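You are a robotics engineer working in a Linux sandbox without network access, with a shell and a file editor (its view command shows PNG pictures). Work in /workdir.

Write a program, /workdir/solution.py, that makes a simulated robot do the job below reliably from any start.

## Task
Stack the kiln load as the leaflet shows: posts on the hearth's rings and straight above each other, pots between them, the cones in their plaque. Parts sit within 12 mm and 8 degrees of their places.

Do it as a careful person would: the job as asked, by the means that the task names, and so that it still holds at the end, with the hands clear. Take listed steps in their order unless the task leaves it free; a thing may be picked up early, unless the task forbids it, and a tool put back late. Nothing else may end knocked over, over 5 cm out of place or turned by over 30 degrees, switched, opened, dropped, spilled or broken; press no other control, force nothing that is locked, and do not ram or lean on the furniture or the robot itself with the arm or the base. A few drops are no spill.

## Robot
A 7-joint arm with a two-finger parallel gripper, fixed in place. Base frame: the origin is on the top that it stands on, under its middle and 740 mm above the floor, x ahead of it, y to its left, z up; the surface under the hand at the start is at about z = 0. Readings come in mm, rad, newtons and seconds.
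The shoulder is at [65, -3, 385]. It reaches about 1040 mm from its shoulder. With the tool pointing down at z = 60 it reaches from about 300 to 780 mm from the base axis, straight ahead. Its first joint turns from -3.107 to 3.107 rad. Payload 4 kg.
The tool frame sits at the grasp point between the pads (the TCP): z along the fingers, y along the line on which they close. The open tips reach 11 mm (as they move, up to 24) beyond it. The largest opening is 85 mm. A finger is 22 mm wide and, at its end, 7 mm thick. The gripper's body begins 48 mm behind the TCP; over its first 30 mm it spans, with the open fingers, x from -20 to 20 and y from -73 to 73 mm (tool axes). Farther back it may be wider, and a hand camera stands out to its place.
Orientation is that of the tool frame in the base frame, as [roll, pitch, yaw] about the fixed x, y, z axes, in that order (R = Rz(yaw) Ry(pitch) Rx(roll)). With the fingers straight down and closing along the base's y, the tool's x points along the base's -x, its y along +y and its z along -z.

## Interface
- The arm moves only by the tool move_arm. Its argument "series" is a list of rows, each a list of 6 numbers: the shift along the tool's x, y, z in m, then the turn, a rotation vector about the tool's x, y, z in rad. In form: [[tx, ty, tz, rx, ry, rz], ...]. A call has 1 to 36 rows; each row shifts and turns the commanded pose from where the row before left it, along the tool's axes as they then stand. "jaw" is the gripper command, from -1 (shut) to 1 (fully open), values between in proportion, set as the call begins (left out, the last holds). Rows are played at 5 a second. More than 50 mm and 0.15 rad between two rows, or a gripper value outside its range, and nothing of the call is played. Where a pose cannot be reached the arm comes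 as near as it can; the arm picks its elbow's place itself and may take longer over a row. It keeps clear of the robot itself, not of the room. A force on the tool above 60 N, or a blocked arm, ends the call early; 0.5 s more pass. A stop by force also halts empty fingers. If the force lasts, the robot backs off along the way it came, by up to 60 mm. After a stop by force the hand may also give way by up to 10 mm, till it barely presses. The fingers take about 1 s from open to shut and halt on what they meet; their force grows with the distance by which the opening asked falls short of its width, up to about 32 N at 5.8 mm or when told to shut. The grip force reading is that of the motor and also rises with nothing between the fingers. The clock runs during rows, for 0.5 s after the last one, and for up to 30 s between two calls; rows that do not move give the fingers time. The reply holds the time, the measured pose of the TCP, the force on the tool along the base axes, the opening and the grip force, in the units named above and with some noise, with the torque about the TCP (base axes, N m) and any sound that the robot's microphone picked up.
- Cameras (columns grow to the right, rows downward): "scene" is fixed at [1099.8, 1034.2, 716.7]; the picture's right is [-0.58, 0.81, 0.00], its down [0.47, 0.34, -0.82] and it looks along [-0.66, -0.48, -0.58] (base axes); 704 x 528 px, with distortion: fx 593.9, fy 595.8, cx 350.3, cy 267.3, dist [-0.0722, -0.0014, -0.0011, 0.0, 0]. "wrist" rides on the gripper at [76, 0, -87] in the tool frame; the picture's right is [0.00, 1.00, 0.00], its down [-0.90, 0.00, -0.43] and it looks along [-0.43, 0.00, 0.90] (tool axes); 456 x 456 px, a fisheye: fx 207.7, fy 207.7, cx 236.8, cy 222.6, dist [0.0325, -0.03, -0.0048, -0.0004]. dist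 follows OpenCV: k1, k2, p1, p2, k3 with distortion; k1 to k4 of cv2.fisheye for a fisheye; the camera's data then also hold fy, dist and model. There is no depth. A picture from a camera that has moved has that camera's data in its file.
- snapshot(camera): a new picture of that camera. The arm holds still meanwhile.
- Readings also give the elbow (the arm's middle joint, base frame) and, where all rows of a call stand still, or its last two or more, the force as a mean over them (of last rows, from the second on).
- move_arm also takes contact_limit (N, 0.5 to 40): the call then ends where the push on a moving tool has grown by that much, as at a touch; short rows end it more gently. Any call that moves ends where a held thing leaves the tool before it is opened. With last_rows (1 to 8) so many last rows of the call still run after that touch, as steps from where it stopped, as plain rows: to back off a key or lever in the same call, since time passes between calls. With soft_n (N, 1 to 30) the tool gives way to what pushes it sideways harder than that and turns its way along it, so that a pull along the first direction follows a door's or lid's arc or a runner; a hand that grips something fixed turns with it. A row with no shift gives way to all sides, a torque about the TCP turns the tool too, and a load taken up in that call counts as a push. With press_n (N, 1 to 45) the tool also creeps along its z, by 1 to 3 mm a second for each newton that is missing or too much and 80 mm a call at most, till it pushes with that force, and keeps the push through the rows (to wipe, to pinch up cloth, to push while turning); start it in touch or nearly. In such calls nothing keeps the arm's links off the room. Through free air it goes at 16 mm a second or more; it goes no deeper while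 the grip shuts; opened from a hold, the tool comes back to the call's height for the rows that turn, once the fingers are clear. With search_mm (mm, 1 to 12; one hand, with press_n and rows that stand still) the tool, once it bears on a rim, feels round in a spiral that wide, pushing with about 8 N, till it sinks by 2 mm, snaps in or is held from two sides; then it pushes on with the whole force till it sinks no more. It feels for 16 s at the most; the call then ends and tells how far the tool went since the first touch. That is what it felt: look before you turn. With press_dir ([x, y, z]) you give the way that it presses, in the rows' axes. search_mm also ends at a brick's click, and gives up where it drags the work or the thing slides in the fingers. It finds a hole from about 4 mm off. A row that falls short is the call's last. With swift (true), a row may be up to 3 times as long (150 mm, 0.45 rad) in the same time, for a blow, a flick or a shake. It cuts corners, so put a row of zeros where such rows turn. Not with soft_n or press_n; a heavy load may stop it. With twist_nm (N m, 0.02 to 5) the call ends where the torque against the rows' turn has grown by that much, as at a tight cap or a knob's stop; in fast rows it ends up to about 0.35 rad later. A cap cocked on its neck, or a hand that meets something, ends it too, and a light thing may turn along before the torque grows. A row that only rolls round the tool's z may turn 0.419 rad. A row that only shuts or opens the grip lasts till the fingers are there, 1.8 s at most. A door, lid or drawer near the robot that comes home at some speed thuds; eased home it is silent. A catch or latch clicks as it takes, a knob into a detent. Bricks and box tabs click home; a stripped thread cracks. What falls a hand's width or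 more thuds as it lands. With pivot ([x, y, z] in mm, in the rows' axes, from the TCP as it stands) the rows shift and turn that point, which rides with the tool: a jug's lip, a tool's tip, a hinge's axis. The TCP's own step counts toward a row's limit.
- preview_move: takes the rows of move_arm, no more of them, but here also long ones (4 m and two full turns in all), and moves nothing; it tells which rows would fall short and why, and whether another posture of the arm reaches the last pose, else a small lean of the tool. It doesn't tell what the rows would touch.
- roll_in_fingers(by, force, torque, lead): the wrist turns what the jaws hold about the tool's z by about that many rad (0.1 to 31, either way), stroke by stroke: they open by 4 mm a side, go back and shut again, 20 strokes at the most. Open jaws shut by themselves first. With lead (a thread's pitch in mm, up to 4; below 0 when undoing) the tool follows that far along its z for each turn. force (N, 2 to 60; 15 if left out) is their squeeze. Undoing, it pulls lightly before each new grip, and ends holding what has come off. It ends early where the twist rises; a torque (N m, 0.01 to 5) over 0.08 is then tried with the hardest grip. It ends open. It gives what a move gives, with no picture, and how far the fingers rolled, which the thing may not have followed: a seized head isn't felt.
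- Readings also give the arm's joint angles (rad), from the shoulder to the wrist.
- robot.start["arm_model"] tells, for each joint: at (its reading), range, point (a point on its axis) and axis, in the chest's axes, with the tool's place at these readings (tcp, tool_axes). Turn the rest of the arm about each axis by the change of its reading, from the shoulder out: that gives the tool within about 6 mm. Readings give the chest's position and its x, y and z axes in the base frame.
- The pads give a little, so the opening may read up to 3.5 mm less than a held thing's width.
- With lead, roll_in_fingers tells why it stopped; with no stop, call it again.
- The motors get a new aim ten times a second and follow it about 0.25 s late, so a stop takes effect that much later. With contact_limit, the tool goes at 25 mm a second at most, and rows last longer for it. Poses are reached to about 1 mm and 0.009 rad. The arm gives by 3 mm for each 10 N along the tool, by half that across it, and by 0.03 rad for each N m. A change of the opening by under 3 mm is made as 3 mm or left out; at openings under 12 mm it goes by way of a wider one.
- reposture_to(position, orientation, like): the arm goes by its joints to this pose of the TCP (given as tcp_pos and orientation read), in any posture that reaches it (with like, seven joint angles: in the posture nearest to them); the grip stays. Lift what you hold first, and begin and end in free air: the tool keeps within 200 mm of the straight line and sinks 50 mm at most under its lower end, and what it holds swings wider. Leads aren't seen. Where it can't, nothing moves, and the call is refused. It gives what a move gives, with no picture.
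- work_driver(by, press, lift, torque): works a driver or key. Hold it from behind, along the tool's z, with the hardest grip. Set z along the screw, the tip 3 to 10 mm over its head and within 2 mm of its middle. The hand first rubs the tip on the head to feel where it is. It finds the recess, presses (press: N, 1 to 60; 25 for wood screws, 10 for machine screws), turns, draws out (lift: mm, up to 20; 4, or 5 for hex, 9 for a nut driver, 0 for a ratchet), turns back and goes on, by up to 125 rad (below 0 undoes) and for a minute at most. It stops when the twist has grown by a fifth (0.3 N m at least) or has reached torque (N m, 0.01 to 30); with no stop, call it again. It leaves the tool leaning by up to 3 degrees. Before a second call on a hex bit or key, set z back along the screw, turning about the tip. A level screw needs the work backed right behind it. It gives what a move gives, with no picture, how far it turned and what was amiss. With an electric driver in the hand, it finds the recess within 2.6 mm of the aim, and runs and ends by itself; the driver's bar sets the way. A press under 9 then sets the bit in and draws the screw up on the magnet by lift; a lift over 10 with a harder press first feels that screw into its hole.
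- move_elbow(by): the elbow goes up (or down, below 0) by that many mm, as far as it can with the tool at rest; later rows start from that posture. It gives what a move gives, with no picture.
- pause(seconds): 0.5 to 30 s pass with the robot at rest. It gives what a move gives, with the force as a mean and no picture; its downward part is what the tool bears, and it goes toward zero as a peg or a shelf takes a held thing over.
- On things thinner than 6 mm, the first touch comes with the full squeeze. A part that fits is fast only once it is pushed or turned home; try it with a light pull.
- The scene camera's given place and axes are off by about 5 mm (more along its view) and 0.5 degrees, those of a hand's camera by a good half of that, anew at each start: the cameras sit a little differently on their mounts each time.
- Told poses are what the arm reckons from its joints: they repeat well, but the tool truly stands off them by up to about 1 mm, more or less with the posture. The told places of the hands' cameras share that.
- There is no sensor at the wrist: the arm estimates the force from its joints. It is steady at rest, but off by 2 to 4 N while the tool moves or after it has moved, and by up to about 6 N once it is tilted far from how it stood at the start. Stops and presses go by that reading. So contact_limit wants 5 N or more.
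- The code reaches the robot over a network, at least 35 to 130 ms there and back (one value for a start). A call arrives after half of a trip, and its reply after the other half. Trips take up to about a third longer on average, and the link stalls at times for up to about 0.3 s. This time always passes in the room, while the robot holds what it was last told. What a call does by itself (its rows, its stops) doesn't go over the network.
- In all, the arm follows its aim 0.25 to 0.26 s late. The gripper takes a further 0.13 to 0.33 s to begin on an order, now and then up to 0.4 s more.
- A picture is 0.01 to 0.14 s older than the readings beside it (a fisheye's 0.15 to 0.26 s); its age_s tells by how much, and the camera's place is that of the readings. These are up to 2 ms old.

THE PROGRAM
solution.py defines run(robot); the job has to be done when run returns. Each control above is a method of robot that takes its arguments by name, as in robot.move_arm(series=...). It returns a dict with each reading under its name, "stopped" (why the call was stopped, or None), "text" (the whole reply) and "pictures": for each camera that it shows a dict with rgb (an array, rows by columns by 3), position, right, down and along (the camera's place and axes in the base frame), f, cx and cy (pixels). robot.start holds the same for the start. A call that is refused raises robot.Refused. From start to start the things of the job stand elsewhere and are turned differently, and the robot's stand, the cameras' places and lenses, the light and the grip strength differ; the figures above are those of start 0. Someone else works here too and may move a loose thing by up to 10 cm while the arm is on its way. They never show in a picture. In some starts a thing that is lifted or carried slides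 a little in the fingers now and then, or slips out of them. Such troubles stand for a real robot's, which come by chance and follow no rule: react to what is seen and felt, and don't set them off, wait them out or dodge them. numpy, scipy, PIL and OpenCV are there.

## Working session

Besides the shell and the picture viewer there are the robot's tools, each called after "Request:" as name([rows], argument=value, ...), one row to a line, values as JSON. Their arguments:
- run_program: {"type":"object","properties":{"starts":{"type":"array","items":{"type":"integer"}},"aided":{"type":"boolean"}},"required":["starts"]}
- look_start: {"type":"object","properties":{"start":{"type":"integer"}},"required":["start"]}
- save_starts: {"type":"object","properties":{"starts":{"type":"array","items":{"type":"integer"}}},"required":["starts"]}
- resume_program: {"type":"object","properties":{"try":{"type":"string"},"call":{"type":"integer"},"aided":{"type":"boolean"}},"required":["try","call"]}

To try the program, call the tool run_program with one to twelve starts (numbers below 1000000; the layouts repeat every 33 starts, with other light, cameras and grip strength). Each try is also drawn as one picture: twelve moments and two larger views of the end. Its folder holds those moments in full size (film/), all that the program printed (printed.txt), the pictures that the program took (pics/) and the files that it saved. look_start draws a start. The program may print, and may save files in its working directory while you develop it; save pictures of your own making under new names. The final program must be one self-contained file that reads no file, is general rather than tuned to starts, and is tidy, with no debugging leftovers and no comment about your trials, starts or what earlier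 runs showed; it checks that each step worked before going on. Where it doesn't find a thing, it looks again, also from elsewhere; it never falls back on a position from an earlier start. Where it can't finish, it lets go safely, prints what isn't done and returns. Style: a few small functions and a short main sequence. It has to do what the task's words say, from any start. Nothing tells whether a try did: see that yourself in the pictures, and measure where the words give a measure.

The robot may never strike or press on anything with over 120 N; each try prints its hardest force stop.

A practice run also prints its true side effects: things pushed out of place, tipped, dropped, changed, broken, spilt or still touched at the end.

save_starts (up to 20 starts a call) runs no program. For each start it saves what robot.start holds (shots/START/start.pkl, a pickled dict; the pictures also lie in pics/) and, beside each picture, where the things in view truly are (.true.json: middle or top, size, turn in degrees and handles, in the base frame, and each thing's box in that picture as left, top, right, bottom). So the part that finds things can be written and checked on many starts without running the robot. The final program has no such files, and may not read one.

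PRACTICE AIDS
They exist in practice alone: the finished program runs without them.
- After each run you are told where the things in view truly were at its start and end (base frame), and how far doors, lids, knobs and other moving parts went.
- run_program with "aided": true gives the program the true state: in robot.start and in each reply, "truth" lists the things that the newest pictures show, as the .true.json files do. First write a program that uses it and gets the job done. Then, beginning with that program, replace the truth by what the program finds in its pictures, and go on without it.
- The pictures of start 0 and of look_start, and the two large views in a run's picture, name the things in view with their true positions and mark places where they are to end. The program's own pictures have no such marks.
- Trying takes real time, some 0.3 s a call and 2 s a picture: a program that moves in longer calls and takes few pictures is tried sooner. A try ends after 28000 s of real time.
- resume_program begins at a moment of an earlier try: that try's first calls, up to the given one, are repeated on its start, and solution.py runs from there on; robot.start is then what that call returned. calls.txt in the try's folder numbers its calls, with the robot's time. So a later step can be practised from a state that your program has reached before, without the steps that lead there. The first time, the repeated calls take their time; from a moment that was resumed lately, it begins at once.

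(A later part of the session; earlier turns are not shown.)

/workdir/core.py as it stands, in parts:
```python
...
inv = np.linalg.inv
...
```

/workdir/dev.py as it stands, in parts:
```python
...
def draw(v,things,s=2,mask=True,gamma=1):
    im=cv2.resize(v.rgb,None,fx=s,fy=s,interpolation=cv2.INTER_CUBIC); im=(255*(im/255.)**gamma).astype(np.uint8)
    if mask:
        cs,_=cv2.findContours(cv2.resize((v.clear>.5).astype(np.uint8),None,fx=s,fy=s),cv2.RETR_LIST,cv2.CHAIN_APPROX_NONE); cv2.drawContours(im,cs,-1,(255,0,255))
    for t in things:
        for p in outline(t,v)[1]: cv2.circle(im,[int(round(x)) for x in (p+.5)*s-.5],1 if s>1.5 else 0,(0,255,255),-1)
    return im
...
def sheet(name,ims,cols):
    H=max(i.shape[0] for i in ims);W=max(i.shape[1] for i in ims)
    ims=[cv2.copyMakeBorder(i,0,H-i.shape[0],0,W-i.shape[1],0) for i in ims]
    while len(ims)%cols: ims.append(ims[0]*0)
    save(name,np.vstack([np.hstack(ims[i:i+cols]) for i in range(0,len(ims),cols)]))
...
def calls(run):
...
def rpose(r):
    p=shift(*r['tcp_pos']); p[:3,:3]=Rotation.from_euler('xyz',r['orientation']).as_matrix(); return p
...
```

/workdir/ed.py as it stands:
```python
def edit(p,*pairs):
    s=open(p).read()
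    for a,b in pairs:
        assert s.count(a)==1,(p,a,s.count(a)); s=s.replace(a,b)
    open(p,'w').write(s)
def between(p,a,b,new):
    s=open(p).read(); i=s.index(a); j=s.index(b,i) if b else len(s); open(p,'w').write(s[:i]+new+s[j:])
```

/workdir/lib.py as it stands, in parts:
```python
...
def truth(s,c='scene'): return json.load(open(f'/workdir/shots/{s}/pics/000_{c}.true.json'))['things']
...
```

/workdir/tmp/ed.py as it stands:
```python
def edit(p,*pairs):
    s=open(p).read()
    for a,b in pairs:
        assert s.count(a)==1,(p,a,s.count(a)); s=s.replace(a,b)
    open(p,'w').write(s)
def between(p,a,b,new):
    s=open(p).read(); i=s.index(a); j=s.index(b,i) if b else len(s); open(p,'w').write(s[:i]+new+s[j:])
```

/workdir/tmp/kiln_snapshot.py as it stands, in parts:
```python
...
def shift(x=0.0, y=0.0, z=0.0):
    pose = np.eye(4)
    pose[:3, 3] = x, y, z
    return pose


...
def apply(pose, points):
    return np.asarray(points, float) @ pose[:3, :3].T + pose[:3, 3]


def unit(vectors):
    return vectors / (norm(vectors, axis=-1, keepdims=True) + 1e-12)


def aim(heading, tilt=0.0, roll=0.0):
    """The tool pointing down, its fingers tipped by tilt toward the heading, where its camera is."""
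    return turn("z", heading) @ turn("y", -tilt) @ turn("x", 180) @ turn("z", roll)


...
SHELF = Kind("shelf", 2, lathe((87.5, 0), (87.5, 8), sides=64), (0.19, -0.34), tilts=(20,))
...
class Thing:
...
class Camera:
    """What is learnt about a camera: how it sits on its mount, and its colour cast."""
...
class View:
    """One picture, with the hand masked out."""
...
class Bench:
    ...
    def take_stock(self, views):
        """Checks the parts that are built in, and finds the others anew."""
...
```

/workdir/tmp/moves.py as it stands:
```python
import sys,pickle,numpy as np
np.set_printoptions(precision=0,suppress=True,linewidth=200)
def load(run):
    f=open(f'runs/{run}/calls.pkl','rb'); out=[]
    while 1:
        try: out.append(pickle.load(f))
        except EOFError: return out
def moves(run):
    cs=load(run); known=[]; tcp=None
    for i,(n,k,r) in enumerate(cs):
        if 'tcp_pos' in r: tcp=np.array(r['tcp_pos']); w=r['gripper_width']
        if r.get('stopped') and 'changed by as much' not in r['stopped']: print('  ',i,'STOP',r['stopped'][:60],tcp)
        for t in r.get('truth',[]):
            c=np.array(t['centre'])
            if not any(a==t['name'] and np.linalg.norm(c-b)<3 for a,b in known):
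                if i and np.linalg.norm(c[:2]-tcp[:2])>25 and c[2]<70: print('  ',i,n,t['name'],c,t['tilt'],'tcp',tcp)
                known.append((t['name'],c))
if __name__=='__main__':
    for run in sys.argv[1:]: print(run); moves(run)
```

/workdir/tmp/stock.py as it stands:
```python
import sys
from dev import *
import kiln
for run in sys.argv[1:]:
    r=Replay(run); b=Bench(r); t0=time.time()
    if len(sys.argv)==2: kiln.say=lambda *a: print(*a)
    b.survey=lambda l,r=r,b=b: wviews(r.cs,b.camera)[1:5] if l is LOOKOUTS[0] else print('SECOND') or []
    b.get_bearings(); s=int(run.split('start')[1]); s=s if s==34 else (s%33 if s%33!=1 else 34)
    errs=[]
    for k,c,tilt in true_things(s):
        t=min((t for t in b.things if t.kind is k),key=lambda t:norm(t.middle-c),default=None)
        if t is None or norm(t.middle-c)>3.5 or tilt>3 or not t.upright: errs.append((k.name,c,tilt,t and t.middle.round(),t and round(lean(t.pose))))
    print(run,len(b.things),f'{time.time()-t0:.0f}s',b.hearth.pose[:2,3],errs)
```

```bash
cd /workdir
sed -n 228,251p runs/015_start12/log.txt | cut -c1-150; echo; grep -A9 "STEP shelf" runs/015_start2/log.txt | tail -10 | cut -c1-150;  grep -A14 "STEP shelf" runs/015_start2/log.txt | tail -5| cut -c1-150; echo; sed -n 167,173p runs/015_start4/log.txt | cut -c1-150; echo; sed -n 280,298p runs/015_start6/log.txt | cut -c1-150; cat tmp/mock.out | grep -c . ; grep FAIL tmp/mock.out | cut -c1-600
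```

```text
route 2
   from shelf [100.2  381.39  52.  ] to [449.17 401.39 156.  ] tilt 62 86 width 8
   picture 262 t 456.9
   refit shelf [-0.82 -0.92  0.  ] 0.0 [0.83 0.92 0.9 ] [ 99.39 380.47  52.  ]
   grip 21.4 21.0 [1.5, 2.0, 6.8] [-0.21 -3.07 -0.41]
   lifted 8.2 [-0.77, 3.06, 0.68]
route 2
   picture 274 t 479.3
   in hand 8.2 [ -0.36   4.65 -11.65] [ 0.61 -2.64  0.59] [0.39 0.83 0.62] [0.57 0.61 0.62]
   touch [-0.35  0.35 -5.93] [3.7, -1.0, 1.6] False 8.2
   picture 280 t 490.1
   refit shelf [5.88 1.23 0.  ] 0.0 [0.87 0.92 0.82] [455.06 402.63 156.  ]
STEP shelf [449.17 401.39 156.  ] 1 1 1
   options 660 [265, 265, 266]
route 2
route 2
   from shelf [455.06 402.63 156.  ] to [449.17 401.39 156.  ] tilt 55 86 width 8
route 2
   picture 288 t 504.6
   refit shelf [ 1.87 -0.04  0.  ] 0.0 [0.88 0.92 0.91] [456.92 402.59 156.  ]
   grip 25.7 20.9 [0.4, 1.6, 5.6] [ 0.23 -4.28 -0.87]
   lifted 12.5 [2.23, 1.06, -0.25]
TROUBLE the shelf is not held as it should be 292
   picture 302 t 532.4

STEP shelf [450.61 400.62 156.  ] 0 1 1
   options 616 [253, 254, 255]
route 1
   from shelf [101.54 380.59  52.  ] to [450.61 400.62 156.  ] tilt 62 86 width 8
   picture 266 t 469.7
   refit shelf [ 0.1  -0.68  0.  ] 0.0 [0.81 0.91 0.9 ] [101.64 379.92  52.  ]
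   grip 20.4 30.9 [-0.9, -3.1, 9.1] [-0.32 -3.39 -0.45]
   lifted 8.4 [-1.86, -2.62, 3.1]
route 1
   picture 277 t 490.0
   in hand 8.0 [-2.87  2.33 -0.04] [-0.34 -1.42  0.26] [0.75 0.85 0.61] [0.81 0.85 0.59]
   touch [-0.48  0.11 -5.43] [-0.4, 1.6, 2.9] False 8.0
   picture 283 t 500.0
   refit shelf [4.35 1.39 0.  ] 0.0 [0.86 0.93 0.79] [454.96 402.01 156.  ]
STEP vase [495.11 373.11 164.  ] 0 2 2

   refit short post [1.75 0.74 0.  ] 0.0 [0.91 0.82 1.  ] [510.22 334.17 116.  ]
STEP short post [393.29 333.49 116.  ] 0 1 1
   options 1226 [27, 27, 27]
   from short post [302.97 224.76  12.  ] to [393.29 333.49 116.  ] tilt 30 30 width 26
   picture 188 t 329.4
   refit short post [0.51 0.47 0.  ] 0.0 [0.81 0.79 1.  ] [303.48 225.23  12.  ]
TROUBLE stopped in row 3: the force on the tool changed by as much as was asked; the commanded pose now lies on the row's line, as far along as the to

   picture 360 t 643.9
   in hand 17.0 [ 0.03 -0.43  0.05] [ 0.34  0.4  -0.03] [0.67 0.99 0.47] [0.73 0.98 0.46]
   touch [ 0.05 -0.21 -1.1 ] [0.2, -2.6, 1.8] True 17.0
   picture 365 t 652.7
   refit yellow cone [ 0.18 -0.45  0.  ] 2.8 [0.68 0.79 1.  ] [485.42 443.82 174.  ]
STEP orange cone [449.54 444.52 174.  ] 0 1 1
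   options 34 [132, 132, 133]
   from orange cone [174.63 540.04  12.  ] to [449.54 444.52 174.  ] tilt 0 0 width 17.5
   picture 370 t 661.8
   refit orange cone [0.47 0.7  0.  ] 0.6 [0.78 0.92 1.  ] [175.1  540.74  12.  ]
   grip 17.0 43.9 [0.0, -1.2, 1.9] [0.39 0.35 0.1 ]
   lifted 17.0 [0.1, -1.46, 0.9]
   picture 379 t 675.4
   in hand 17.0 [-0.36 -0.04  0.44] [-0.03  1.5   0.06] [0.29 0.71 0.47] [0.38 0.73 0.47]
   touch [ 0.25  0.08 -0.3 ] [-0.9, -0.6, 1.8] True 17.0
   picture 384 t 684.2
   refit orange cone [0.28 1.42 0.  ] 4.2 [0.61 0.37 1.  ] [449.83 445.93 174.  ]
   refit yellow cone [0.34 2.14 0.  ] 9.5 [0.44 0.42 1.  ] [485.76 445.96 174.  ]
TROUBLE a yellow cone has moved 384
32
```

```bash
cd /workdir && cat > tmp/held.py <<'E'
# how the held thing truly sits in the tool frame over time
import sys
sys.path.insert(0,'tmp')
from moves import load
from dev import *
np.set_printoptions(precision=1)
for run in sys.argv[1:]:
    cs=load(run); ref=None; out=[]
    for i,(n,k,r) in enumerate(cs):
        if 'tcp_pos' not in r: continue
        P=rpose(r); hold=r['grip_force']>15 and r['gripper_width']>3
        if not hold: ref=None; continue
        ts=[t for t in r.get('truth',[]) if norm(np.array(t['centre'])-P[:3,3])<(100 if r['gripper_width']<12 else 32) and ('shelf' in t['name'])==(r['gripper_width']<12)]
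        if not ts: continue
        t=min(ts,key=lambda t:norm(np.array(t['centre'])-P[:3,3])); c=apply(inv(P),t['centre'])
        if ref is not None and norm(c-ref)>2.5: out.append(f"{i} {n[:4]} {t['name'][-6:]} d{c-ref} tilt {t['tilt']} w {r['gripper_width']} z {P[2,3]:.0f}")
        if ref is None or norm(c-ref)>2.5: ref=c
    print(run,'; '.join(out))
E
python3 tmp/held.py $(ls runs | grep -E "^01[45]_")
```

```text
014_start0 
014_start2 
014_start5 
014_start6 
014_start7 229 move e dish d[ 0.6 -0.1  7.9] tilt 1 w 48.5 z 67
014_start8 
015_start10 
015_start11 268 repo  shelf d[-0.3  2.5 -0.4] tilt 40 w 8.2 z 219
015_start12 211 move e dish d[-0.2 -0.8  2.8] tilt 0 w 48.8 z 127; 269 repo  shelf d[-1.6  1.1  9.8] tilt 90 w 8.2 z 347
015_start15 136 repo  shelf d[-0.5  3.4 -1.1] tilt 31 w 8.2 z 180; 273 repo  shelf d[ 0.2 -2.9 -0.6] tilt 5 w 8.2 z 252
015_start2 156 move n post d[-0.4  0.4  2.8] tilt 1 w 26.0 z 74; 271 move  shelf d[-0.   3.1  0.2] tilt 28 w 8.0 z 219
015_start3 291 move  shelf d[ 0.7 -8.3  1. ] tilt 36 w 8.0 z 218
015_start4 134 move  shelf d[-0.7 11.7  1.2] tilt 36 w 8.0 z 201
015_start5 256 move e dish d[-2.1 -1.4  0.2] tilt 3 w 49.6 z 254; 272 move  shelf d[0.2 2.6 0.6] tilt 29 w 8.0 z 221
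015_start6 
015_start7 164 repo  shelf d[ 0.4 -2.5  0.6] tilt 27 w 8.1 z 185
015_start8 
015_start9 266 move  shelf d[-0.2 -2.7  0.3] tilt 29 w 8.0 z 214; 274 move  shelf d[-0.8  2.8 -0. ] tilt 3 w 8.0 z 166
```

```bash
cd /workdir && cat > tmp/shelves.py <<'E'
import sys
sys.path.insert(0,'tmp')
from moves import load
from dev import *
np.set_printoptions(precision=1)
for run in sys.argv[1:]:
    cs=load(run); H=None
    for n,k,r in cs:
        for t in r.get('truth',[]):
            if t['name']=='kiln hearth': H=np.array(t['centre'])
    for i,(n,k,r) in enumerate(cs):
        if n=='snapshot' and cs[i-1][2].get('gripper_width',99)<12 and i+4<len(cs):
            def sh(j):
                r=cs[j][2]; P=rpose(r); t=min((t for t in r['truth'] if 'shelf' in t['name']),key=lambda t:norm(np.array(t['centre'])-P[:3,3])); return P,np.array(t['centre']),t['tilt']
            P,c,tl=sh(i-1); j=next(j for j in range(i+1,len(cs)) if cs[j][0]=='snapshot'); R=sh(j-3)[0]
            ax=unit(R[:3,2]*[1,1,0]); ay=np.array([-ax[1],ax[0],0]); f=lambda c: np.array([(c-H)@ax,(c-H)@ay]) if H is not None else c[:2]
            print(run,i,'F',cs[i-1][2]['grip_force'],'in hand',apply(inv(P),c),'maxtilt',max(sh(q)[2] for q in range(i-8,i) if 'tcp_pos' in cs[q][2]),[f(sh(q)[1]).round().tolist() for q in range(i+1,j)])
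E
python3 tmp/shelves.py $(ls runs | grep -E "^015_") 2>&1 | cut -c5-190
```

```text
start10 168 F 40.8 in hand [-0.8 -0.6 85.1] maxtilt 32 [[450.0, 400.0], [450.0, 400.0], [450.0, 400.0], [449.0, 399.0], [449.0, 399.0]]
start10 302 F 41.0 in hand [ 1.6  0.  86.5] maxtilt 91 [[452.0, 398.0], [452.0, 399.0], [452.0, 398.0], [451.0, 398.0], [451.0, 398.0]]
start11 139 F 25.1 in hand [ 1.8  0.8 86.5] maxtilt 29 [[451.0, 400.0], [452.0, 401.0], [451.0, 401.0], [450.0, 401.0], [450.0, 401.0]]
start11 273 F 24.6 in hand [ 0.9  0.4 83.8] maxtilt 46 [[448.0, 400.0], [448.0, 401.0], [448.0, 401.0], [447.0, 401.0], [447.0, 401.0]]
start12 139 F 21.0 in hand [ 1.5  0.6 86.3] maxtilt 29 [[453.0, 400.0], [453.0, 401.0], [452.0, 401.0], [451.0, 401.0], [451.0, 401.0]]
start12 274 F 21.0 in hand [-0.8  2.1 92.9] maxtilt 90 [[458.0, 402.0], [459.0, 402.0], [458.0, 402.0], [458.0, 402.0], [458.0, 402.0]]
start15 141 F 28.4 in hand [ 1.2  1.2 87. ] maxtilt 31 [[533.0, -110.0], [533.0, -110.0], [533.0, -110.0], [532.0, -110.0], [532.0, -110.0]]
start15 275 F 28.9 in hand [ 0.  -1.  84.8] maxtilt 46 [[532.0, -107.0], [532.0, -108.0], [532.0, -107.0], [531.0, -107.0], [531.0, -107.0]]
start2 139 F 31.4 in hand [ 0.2  0.6 85.4] maxtilt 28 [[452.0, 400.0], [453.0, 401.0], [452.0, 400.0], [451.0, 400.0], [451.0, 400.0]]
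start2 277 F 32.1 in hand [-1.2  1.1 91. ] maxtilt 46 [[459.0, 402.0], [458.0, 402.0], [458.0, 402.0], [457.0, 402.0], [457.0, 402.0]]
start3 165 F 38.6 in hand [ 0.5  0.4 88.2] maxtilt 90 [[355.0, 399.0], [355.0, 399.0], [355.0, 399.0], [354.0, 399.0], [354.0, 399.0]]
start3 297 F 38.9 in hand [-0.5 -0.7 86.4] maxtilt 46 [[354.0, 400.0], [354.0, 400.0], [354.0, 400.0], [353.0, 400.0], [353.0, 400.0]]
start4 139 F 26.0 in hand [-0.2  1.2 88.1] maxtilt 36 [[455.0, 301.0], [455.0, 301.0], [455.0, 301.0], [454.0, 300.0], [454.0, 300.0]]
start5 141 F 34.8 in hand [ 2.1  0.4 85.2] maxtilt 29 [[452.0, 400.0], [452.0, 400.0], [451.0, 400.0], [450.0, 400.0], [450.0, 400.0]]
start5 279 F 34.5 in hand [ 0.2  0.3 83.7] maxtilt 46 [[450.0, 401.0], [451.0, 402.0], [450.0, 402.0], [449.0, 401.0], [449.0, 401.0]]
start6 141 F 43.8 in hand [ 2.   0.4 86.9] maxtilt 28 [[453.0, 400.0], [453.0, 401.0], [453.0, 400.0], [452.0, 400.0], [452.0, 400.0]]
start6 275 F 44.2 in hand [ 2.   0.  83.7] maxtilt 46 [[449.0, 402.0], [449.0, 403.0], [449.0, 403.0], [448.0, 403.0], [448.0, 403.0]]
start7 168 F 26.8 in hand [ 0.8 -0.5 84.5] maxtilt 29 [[451.0, 402.0], [451.0, 403.0], [451.0, 402.0], [449.0, 402.0], [449.0, 402.0]]
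start7 302 F 27.3 in hand [ 0.5  0.3 85.1] maxtilt 46 [[452.0, 400.0], [453.0, 400.0], [452.0, 400.0], [451.0, 400.0], [451.0, 400.0]]
start8 139 F 36.3 in hand [ 0.1  0.3 86.7] maxtilt 29 [[453.0, 400.0], [453.0, 400.0], [453.0, 400.0], [452.0, 400.0], [452.0, 400.0]]
start9 139 F 25.6 in hand [ 0.7  0.8 85.2] maxtilt 29 [[453.0, 401.0], [453.0, 401.0], [453.0, 401.0], [452.0, 401.0], [452.0, 401.0]]
start9 272 F 26.3 in hand [ 1.5 -0.3 86.3] maxtilt 46 [[453.0, 403.0], [454.0, 403.0], [453.0, 403.0], [452.0, 403.0], [452.0, 403.0]]
```

```bash
cd /workdir && cat > tmp/d7.py <<'E'
from dev import *
ims=[]
for run,k in (('015_start12',274),('015_start2',277),('015_start6',275),('015_start3',165)):
    cs=calls(run); r=cs[k][2]; P=rpose(cs[k-1][2]); v=View(r['pictures']['wrist'],Camera(),P,8); v.rgb=r['pictures']['wrist']['rgb']
    t=Thing(SHELF,P@inv(shift(84,0,4)@aim(180,90,90)))
    ims.append(draw(v,[t],2)[60:760,320:640])
sheet('d7',ims,4)
E
OMP_NUM_THREADS=1 python3 tmp/d7.py
```

```text
(no output)
```

View /workdir/tmp/d7.png

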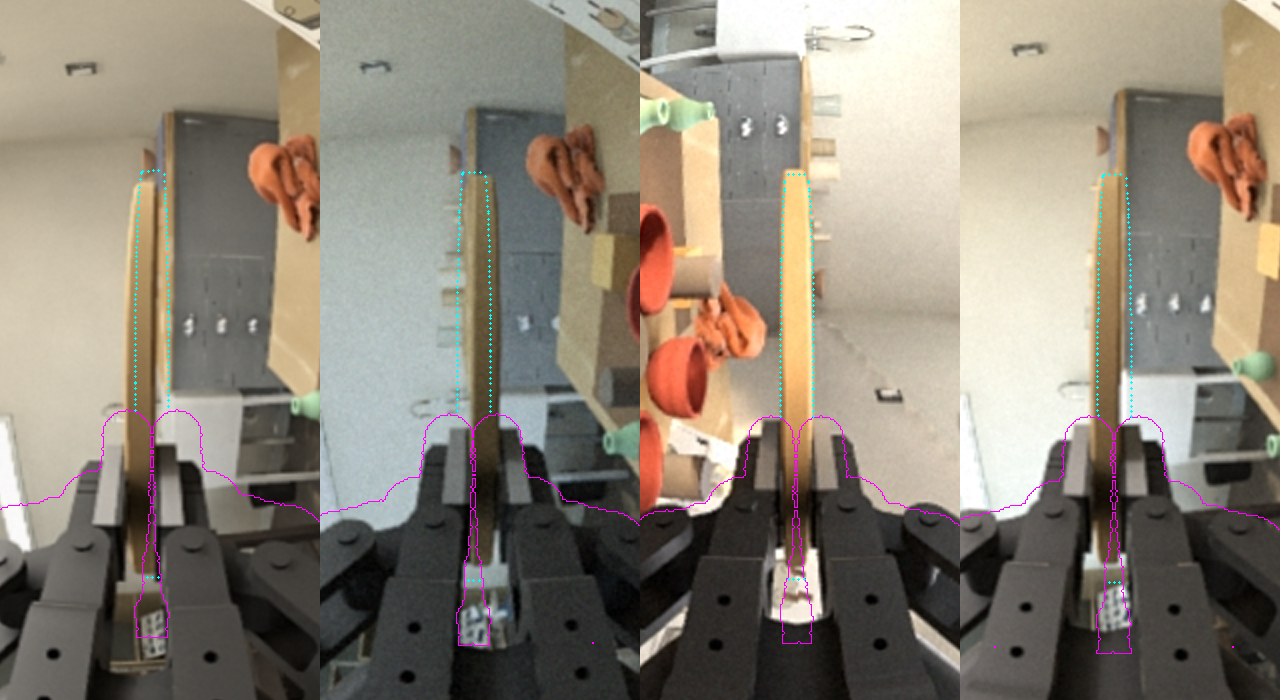

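```bash
cd /workdir && cat > tmp/stats.py <<'E'
import re,sys,glob,collections,numpy as np
np.set_printoptions(precision=2,suppress=True,linewidth=200)
Q=collections.defaultdict(list); I=collections.defaultdict(list); T=collections.defaultdict(list); G=collections.defaultdict(list)
q=lambda m: m[0]*min(1,m[1]/.4)*min(1,m[2]/.5)
for f in sorted(sum((glob.glob(f'runs/{p}*/log.txt') for p in sys.argv[1:]),[])):
    phase=None
    for l in open(f):
        a=[np.array(x.replace(',',' ').split(),float) for x in re.findall(r'\[([^\]]*)\]',l)] if l.startswith(('   refit','   in hand','   touch')) else 0
        if l.startswith('   from'): kind=l[8:l.index(' [')]; phase='hover'
        if l.startswith('   refit') and phase:
            Q[kind,phase].append((q(a[1]),f[5:-8])); phase=None
        if l.startswith('   in hand'): I[kind].append((q(a[3])-q(a[2]),np.linalg.norm(a[0]),f[5:-8]))
        if l.startswith('   touch'): T[kind].append(a[0][2]); phase='placed'
        if l.startswith('   grip'): G[kind].append(float(l.split()[1]))
for k in sorted(Q): s=sorted(Q[k]); print(k,len(s),np.array([x[0] for x in s[:4]]),s[0][1],round(s[len(s)//2][0],2))
for k in sorted(I): s=sorted(I[k])[::-1]; print(k,'gain',[(round(float(a),2),round(float(b),1)) for a,b,c in s[:3]],'touch',np.sort(T[k])[[0,len(T[k])//2,-3,-2,-1]],'grip',np.percentile(G[k],[0,5,50,100]))
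E
python3 tmp/stats.py 015
```

```text
('cup', 'hover') 39 [0.71 0.95 0.96 0.96] 015_start3 0.97
('cup', 'placed') 36 [0.84 0.87 0.9  0.92] 015_start6 0.96
('dish', 'hover') 32 [0.91 0.93 0.93 0.93] 015_start7 0.96
('dish', 'placed') 31 [0.91 0.93 0.93 0.94] 015_start7 0.96
('orange cone', 'hover') 9 [0.73 0.77 0.78 0.78] 015_start7 0.78
('orange cone', 'placed') 9 [0.56 0.61 0.67 0.72] 015_start6 0.72
('plaque', 'hover') 9 [0.89 0.89 0.92 0.92] 015_start10 0.93
('plaque', 'placed') 9 [0.79 0.86 0.87 0.87] 015_start10 0.87
('purple cone', 'hover') 8 [0.75 0.76 0.77 0.78] 015_start5 0.78
('purple cone', 'placed') 8 [0.62 0.69 0.71 0.73] 015_start7 0.74
('shelf', 'hover') 23 [0.76 0.79 0.79 0.79] 015_start2 0.82
('shelf', 'placed') 22 [0.71 0.72 0.76 0.76] 015_start15 0.81
('short post', 'hover') 36 [0.7  0.8  0.8  0.81] 015_start7 0.94
('short post', 'placed') 35 [0.72 0.76 0.83 0.83] 015_start10 0.91
('tall post', 'hover') 36 [0.85 0.87 0.87 0.87] 015_start7 0.91
('tall post', 'placed') 36 [0.63 0.69 0.71 0.74] 015_start6 0.78
('vase', 'hover') 18 [0.91 0.93 0.94 0.94] 015_start5 0.95
('vase', 'placed') 18 [0.78 0.89 0.93 0.94] 015_start10 0.95
('yellow cone', 'hover') 9 [0.76 0.78 0.78 0.78] 015_start11 0.79
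('yellow cone', 'placed') 9 [0.61 0.64 0.65 0.66] 015_start2 0.68
cup gain [(0.2, 3.0), (0.18, 2.9), (0.18, 2.5)] touch [-0.82  0.14  0.58  0.64  0.68] grip [ 0.   45.89 47.6  47.7 ]
dish gain [(0.22, 1.2), (0.17, 3.3), (0.17, 2.0)] touch [-0.85  0.12  0.62  0.65  2.52] grip [ 0.  47.9 49.2 49.7]
orange cone gain [(0.43, 1.7), (0.4, 1.5), (0.39, 1.2)] touch [-1.69 -0.2   0.    0.52  0.76] grip [17.  17.  17.2 17.6]
plaque gain [(0.18, 1.2), (0.17, 1.6), (0.13, 1.0)] touch [-0.39 -0.09  0.01  0.01  0.21] grip [33.9 33.9 34.  34. ]
purple cone gain [(0.36, 1.7), (0.32, 1.3), (0.3, 2.9)] touch [-0.94  0.21  5.9   6.1   6.2 ] grip [17.   17.04 17.2  18.1 ]
shelf gain [(0.35, 1.4), (0.29, 5.3), (0.23, 2.0)] touch [-5.93 -5.43 -4.03 -3.43 -2.93] grip [18.5  18.84 20.4  25.7 ]
short post gain [(0.34, 6.2), (0.31, 3.7), (0.3, 5.7)] touch [-2.88  0.05  0.75  0.82  0.95] grip [25.5 25.5 25.9 26.1]
tall post gain [(0.3, 5.3), (0.28, 3.6), (0.27, 3.5)] touch [-0.58  0.02  0.48  0.48  0.62] grip [25.5 25.5 25.7 26.1]
vase gain [(0.26, 2.6), (0.23, 2.8), (0.17, 9.6)] touch [-0.45  0.19  0.65  1.28  5.65] grip [25.2 25.2 25.6 26.1]
yellow cone gain [(0.4, 1.8), (0.37, 1.5), (0.34, 2.3)] touch [-1.1  -0.15  1.08  1.7   1.92] grip [17.  17.  17.2 17.3]
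```

```bash
cd /workdir && ls && wc -l src/* && cat build.sh && cat src/a_geom.py src/b_parts.py
```

```text
build.sh
cal.py
core.py
dev.py
ed.py
kiln.py
lib.py
mk.sh
motion.py
pics
runs
shapefit.py
shots
solution.py
src
start0
tmp
   62 src/a_geom.py
  152 src/b_parts.py
  283 src/c_see.py
  115 src/d_arm.py
    2 src/devsay.py
  152 src/e_plan.py
   14 src/exp_head.py
  306 src/f_job.py
   18 src/rec.py
 1104 total
#!/bin/bash
# kiln.py: for offline work; solution.py: with the recorder, or without the DEV lines if "final" is given
cat src/[a-z]_*.py src/devsay.py > kiln.py
if [ "$1" = final ]; then cat src/[a-z]_*.py | grep -v '# DEV$' > solution.py; else cat src/[a-z]_*.py src/rec.py > solution.py; fi
"""Stacks the kiln load as the leaflet shows. Lengths are in mm; poses are 4 x 4 matrices in the base frame."""
from contextlib import suppress
from dataclasses import dataclass
from itertools import product

import cv2
import numpy as np
from numpy.linalg import inv, norm
from scipy.spatial.transform import Rotation


# ---------------------------------------------------------------- poses

def shift(x=0.0, y=0.0, z=0.0):
    pose = np.eye(4)
    pose[:3, 3] = x, y, z
    return pose


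def spin(vector):
    pose = np.eye(4)
    pose[:3, :3] = cv2.Rodrigues(np.array(vector, float))[0]
    return pose


def turn(axis, degrees):
    return spin(np.eye(3)["xyz".index(axis)] * np.radians(degrees))


def turned(pose, rotation):
    """The pose turned on the spot, about the base's axes."""
    return shift(*pose[:3, 3]) @ rotation @ shift(*-pose[:3, 3]) @ pose


def rotvec(pose):
    return Rotation.from_matrix(pose[:3, :3]).as_rotvec()


def apply(pose, points):
    return np.asarray(points, float) @ pose[:3, :3].T + pose[:3, 3]


def unit(vectors):
    return vectors / (norm(vectors, axis=-1, keepdims=True) + 1e-12)


def aim(heading, tilt=0.0, roll=0.0):
    """The tool pointing down, its fingers tipped by tilt toward the heading, where its camera is."""
    return turn("z", heading) @ turn("y", -tilt) @ turn("x", 180) @ turn("z", roll)


def bearing(vector):
    return np.degrees(np.arctan2(vector[1], vector[0]))


def lean(pose):
    return np.degrees(np.arccos(np.clip(pose[2, 2], -1, 1)))


def apart(a, b):
    """How far two poses differ; a degree counts as 1.5 mm."""
    return max(norm(a[:3, 3] - b[:3, 3]), 1.5 * np.degrees(norm(rotvec(inv(a) @ b))))

# ---------------------------------------------------------------- the parts

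BOARD = 12.0            # top of the board that the parts stand on
BOARD_TINT = 0.23, -0.21


def lathe(*profile, sides=32, start=0.0):
    """Rings of corners, from the bottom up, for a profile of (radius, height)."""
    angles = np.radians(start + np.arange(sides) * 360 / sides)
    return np.array([np.c_[r * np.cos(angles), r * np.sin(angles), np.full(sides, z)] for r, z in profile])


def box(length, width, height):
    return lathe((0.5 ** 0.5, 0), (0.5 ** 0.5, 1), sides=4, start=45) * [length, width, height]


@dataclass(eq=False)
class Kind:
    """A part's shape, with its origin under its middle and its front toward +y."""
    name: str
    count: int
    rings: np.ndarray
    tint: tuple             # log(red / green), log(blue / green)
    repeat: float = 0.0     # the turn after which it looks the same; 0 if it is round
    mouth: float = 0.0      # a pot's inner radius
    marks: tuple = ()       # circles on its top
    tilts: tuple = ()       # how it may come to rest other than upright

    @property
    def height(self):
        return self.rings[-1, 0, 2]

    @property
    def radius(self):
        return norm(self.rings[..., :2], axis=-1).max()

    @property
    def rim(self):
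        return lathe((self.mouth, self.height))[0] if self.mouth else self.rings[-1]


POST_PLACES = [apply(turn("z", angle), (66.5, 0, 0)) for angle in (-90, 30, 150)]
SOCKETS = [(x, 0, 0) for x in (35.7, 0, -35.7)]
CONE_SHAPE = lathe((11.7, 0), (11.7, 16), (3, 60), sides=3, start=90)

HEARTH = Kind("hearth", 1, lathe((103.5, 0), (103.5, 36), sides=6), (0.05, -0.13), 120,
              marks=[lathe((17, 36))[0] + place for place in POST_PLACES])
LEAFLET = Kind("leaflet", 1, box(420, 2, 297), (0.03, -0.06))
TALL = Kind("tall post", 3, lathe((13, 0), (13, 60)), (0.25, -0.38), tilts=(90,))
SHORT = Kind("short post", 3, lathe((13, 0), (13, 40)), (0.09, -0.08), tilts=(90,))
CUP = Kind("cup", 3, lathe((15, 0), (18.8, 6), (22.2, 14), (23.8, 24), (24, 35), (23.7, 46)), (-0.18, 0.23),
           mouth=20, tilts=(30, 85))
DISH = Kind("dish", 3, lathe((15, 0), (19, 4), (23.1, 10), (24.5, 18), (24.7, 28)), (0.73, -0.16),
            mouth=21, tilts=(35, 80))
VASE = Kind("vase", 2, lathe((13.5, 0), (18, 6), (21.7, 14), (22.3, 22), (21.5, 30), (18.2, 38), (13.6, 46),
                             (12.4, 54), (12.7, 62)), (-0.18, -0.2), mouth=9, tilts=(95,))
SHELF = Kind("shelf", 2, lathe((87.5, 0), (87.5, 8), sides=64), (0.19, -0.34), tilts=(20,))
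PLAQUE = Kind("plaque", 1, box(108, 34, 16), (0.05, -0.1), 180,
              marks=[lathe((12.5, 16))[0] + socket for socket in SOCKETS])
YELLOW = Kind("yellow cone", 1, CONE_SHAPE, (0.16, -0.75), 120, tilts=(96,))
ORANGE = Kind("orange cone", 1, CONE_SHAPE, (0.5, -0.65), 120, tilts=(96,))
PURPLE = Kind("purple cone", 1, CONE_SHAPE, (0.26, 0.33), 120, tilts=(96,))
CONES = [YELLOW, ORANGE, PURPLE]
PARTS = [SHELF, CUP, DISH, VASE, *CONES, PLAQUE, TALL, SHORT]


@dataclass(eq=False)
class Thing:
    kind: Kind
    pose: np.ndarray

    @property
    def middle(self):
        return apply(self.pose, (0, 0, self.kind.height / 2))

    @property
    def corners(self):
        return apply(self.pose, self.kind.rings.reshape(-1, 3))

    @property
    def top(self):
        return self.corners[:, 2].max()

    @property
    def upright(self):
        return lean(self.pose) < 6

    def under(self, points, margin=0.0):
        """Whether the points lie over or under the thing."""
        return self.distance(points * [1, 1, 0] + self.middle * [0, 0, 1]) < margin

    def distance(self, points):
        """How far the points are outside the thing."""
        local, rings, half = apply(inv(self.pose), points), self.kind.rings, self.kind.height / 2
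        if rings.shape[1] in (4, 6):
            sides = (rings[0] + np.roll(rings[0], 1, 0))[:, :2] / 2
            across = (local[..., :2] @ unit(sides).T - norm(sides, axis=1)).max(-1)
        else:
            radius = np.interp(local[..., 2], rings[:, 0, 2], norm(rings[:, 0, :2], axis=1))
            across = np.hypot(local[..., 0], local[..., 1]) - radius
        along = np.abs(local[..., 2] - half) - half
        return np.hypot(np.maximum(across, 0), np.maximum(along, 0)) + np.minimum(np.maximum(across, along), 0)


def fixture(rings, pose):
    return Thing(Kind("fixture", 1, rings, (0, 0)), pose)


ROBOT_STAND = [fixture(box(220, 354, 36), shift(13, 40, 65)), fixture(lathe((29, 0), (29, 1200)), shift(-50, 173, 0)),
               fixture(lathe((55, 0), (55, 440)), shift(60, 0, 0))]
TABLE = fixture(box(4000, 4000, 100), shift(z=-100))


def ware_board(hearth):
    """The board that carries the hearth, and its two blocks for the shelves."""
    return [fixture(box(880, 330, BOARD), hearth @ shift(0, 50, -BOARD)),
            *(fixture(box(70, 70, 40), hearth @ shift(x, -20, 0)) for x in (-350, 350))]


def kiln_load(hearth):
    """The leaflet's steps: each part at its place."""
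    def layer(post, pot, level):
        return ([(post, x, y, level) for x, y, _ in POST_PLACES] + [(pot, -0.79 * x, -0.79 * y, level) for x, y, _ in POST_PLACES]
                + [(SHELF, 0, 0, level + post.height)])

    places = layer(TALL, CUP, 36) + layer(SHORT, DISH, 104)
    places += [(VASE, 44.5, -27.5, 152), (VASE, -44.5, -27.5, 152), (PLAQUE, 0, 43, 152)]
    places += [(cone, x, 43, 162) for cone, (x, _, _) in zip(CONES, SOCKETS)]
    return [Thing(kind, hearth @ shift(*place)) for kind, *place in places]


# ---------------------------------------------------------------- the hand

def tip_reach(opening):
    """How far the finger tips stand out beyond the TCP."""
    return np.sqrt(57.2 ** 2 - (opening / 2 - 5.3) ** 2) - 33.1


def hand_balls(opening):
    """The hand and wrist as balls (x, y, z, radius) in the tool frame."""
    y, z = opening / 2, tip_reach(opening)
    corner = (55 + y / 5, -77 - y / 4)
    rods = [((y + 3.5, z - 3.5), (y + 3.5, z - 34), 7.5, 3.7), ((y + 8, z - 42), (y + 25, z - 51), 6, 7.5),
            ((y + 7.5, z - 44), (13, -77), 13, 6.5), ((y + 25, z - 51), corner, 6, 8), (corner, (30, -86), 6, 10)]
    balls = [(x, side * b, c, radius) for start, end, half, radius in rods for b, c in np.linspace(start, end, 5)
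             for x in (-half, 0, half) for side in (1, -1)]
    balls += [(a, b, -73, 15) for a, b in product((-18, 18), (-14, 0, 14))] + [(0, b, -92, 30) for b in (-14, 14)]
    balls += [(0, 0, c, 39) for c in range(-115, -320, -24)]
    balls += [(58, b, -158, 21) for b in (-24, 0, 24)] + [(82, 0, -99, 21), (-48, 0, -102, 22)]
    return np.array(balls)
```

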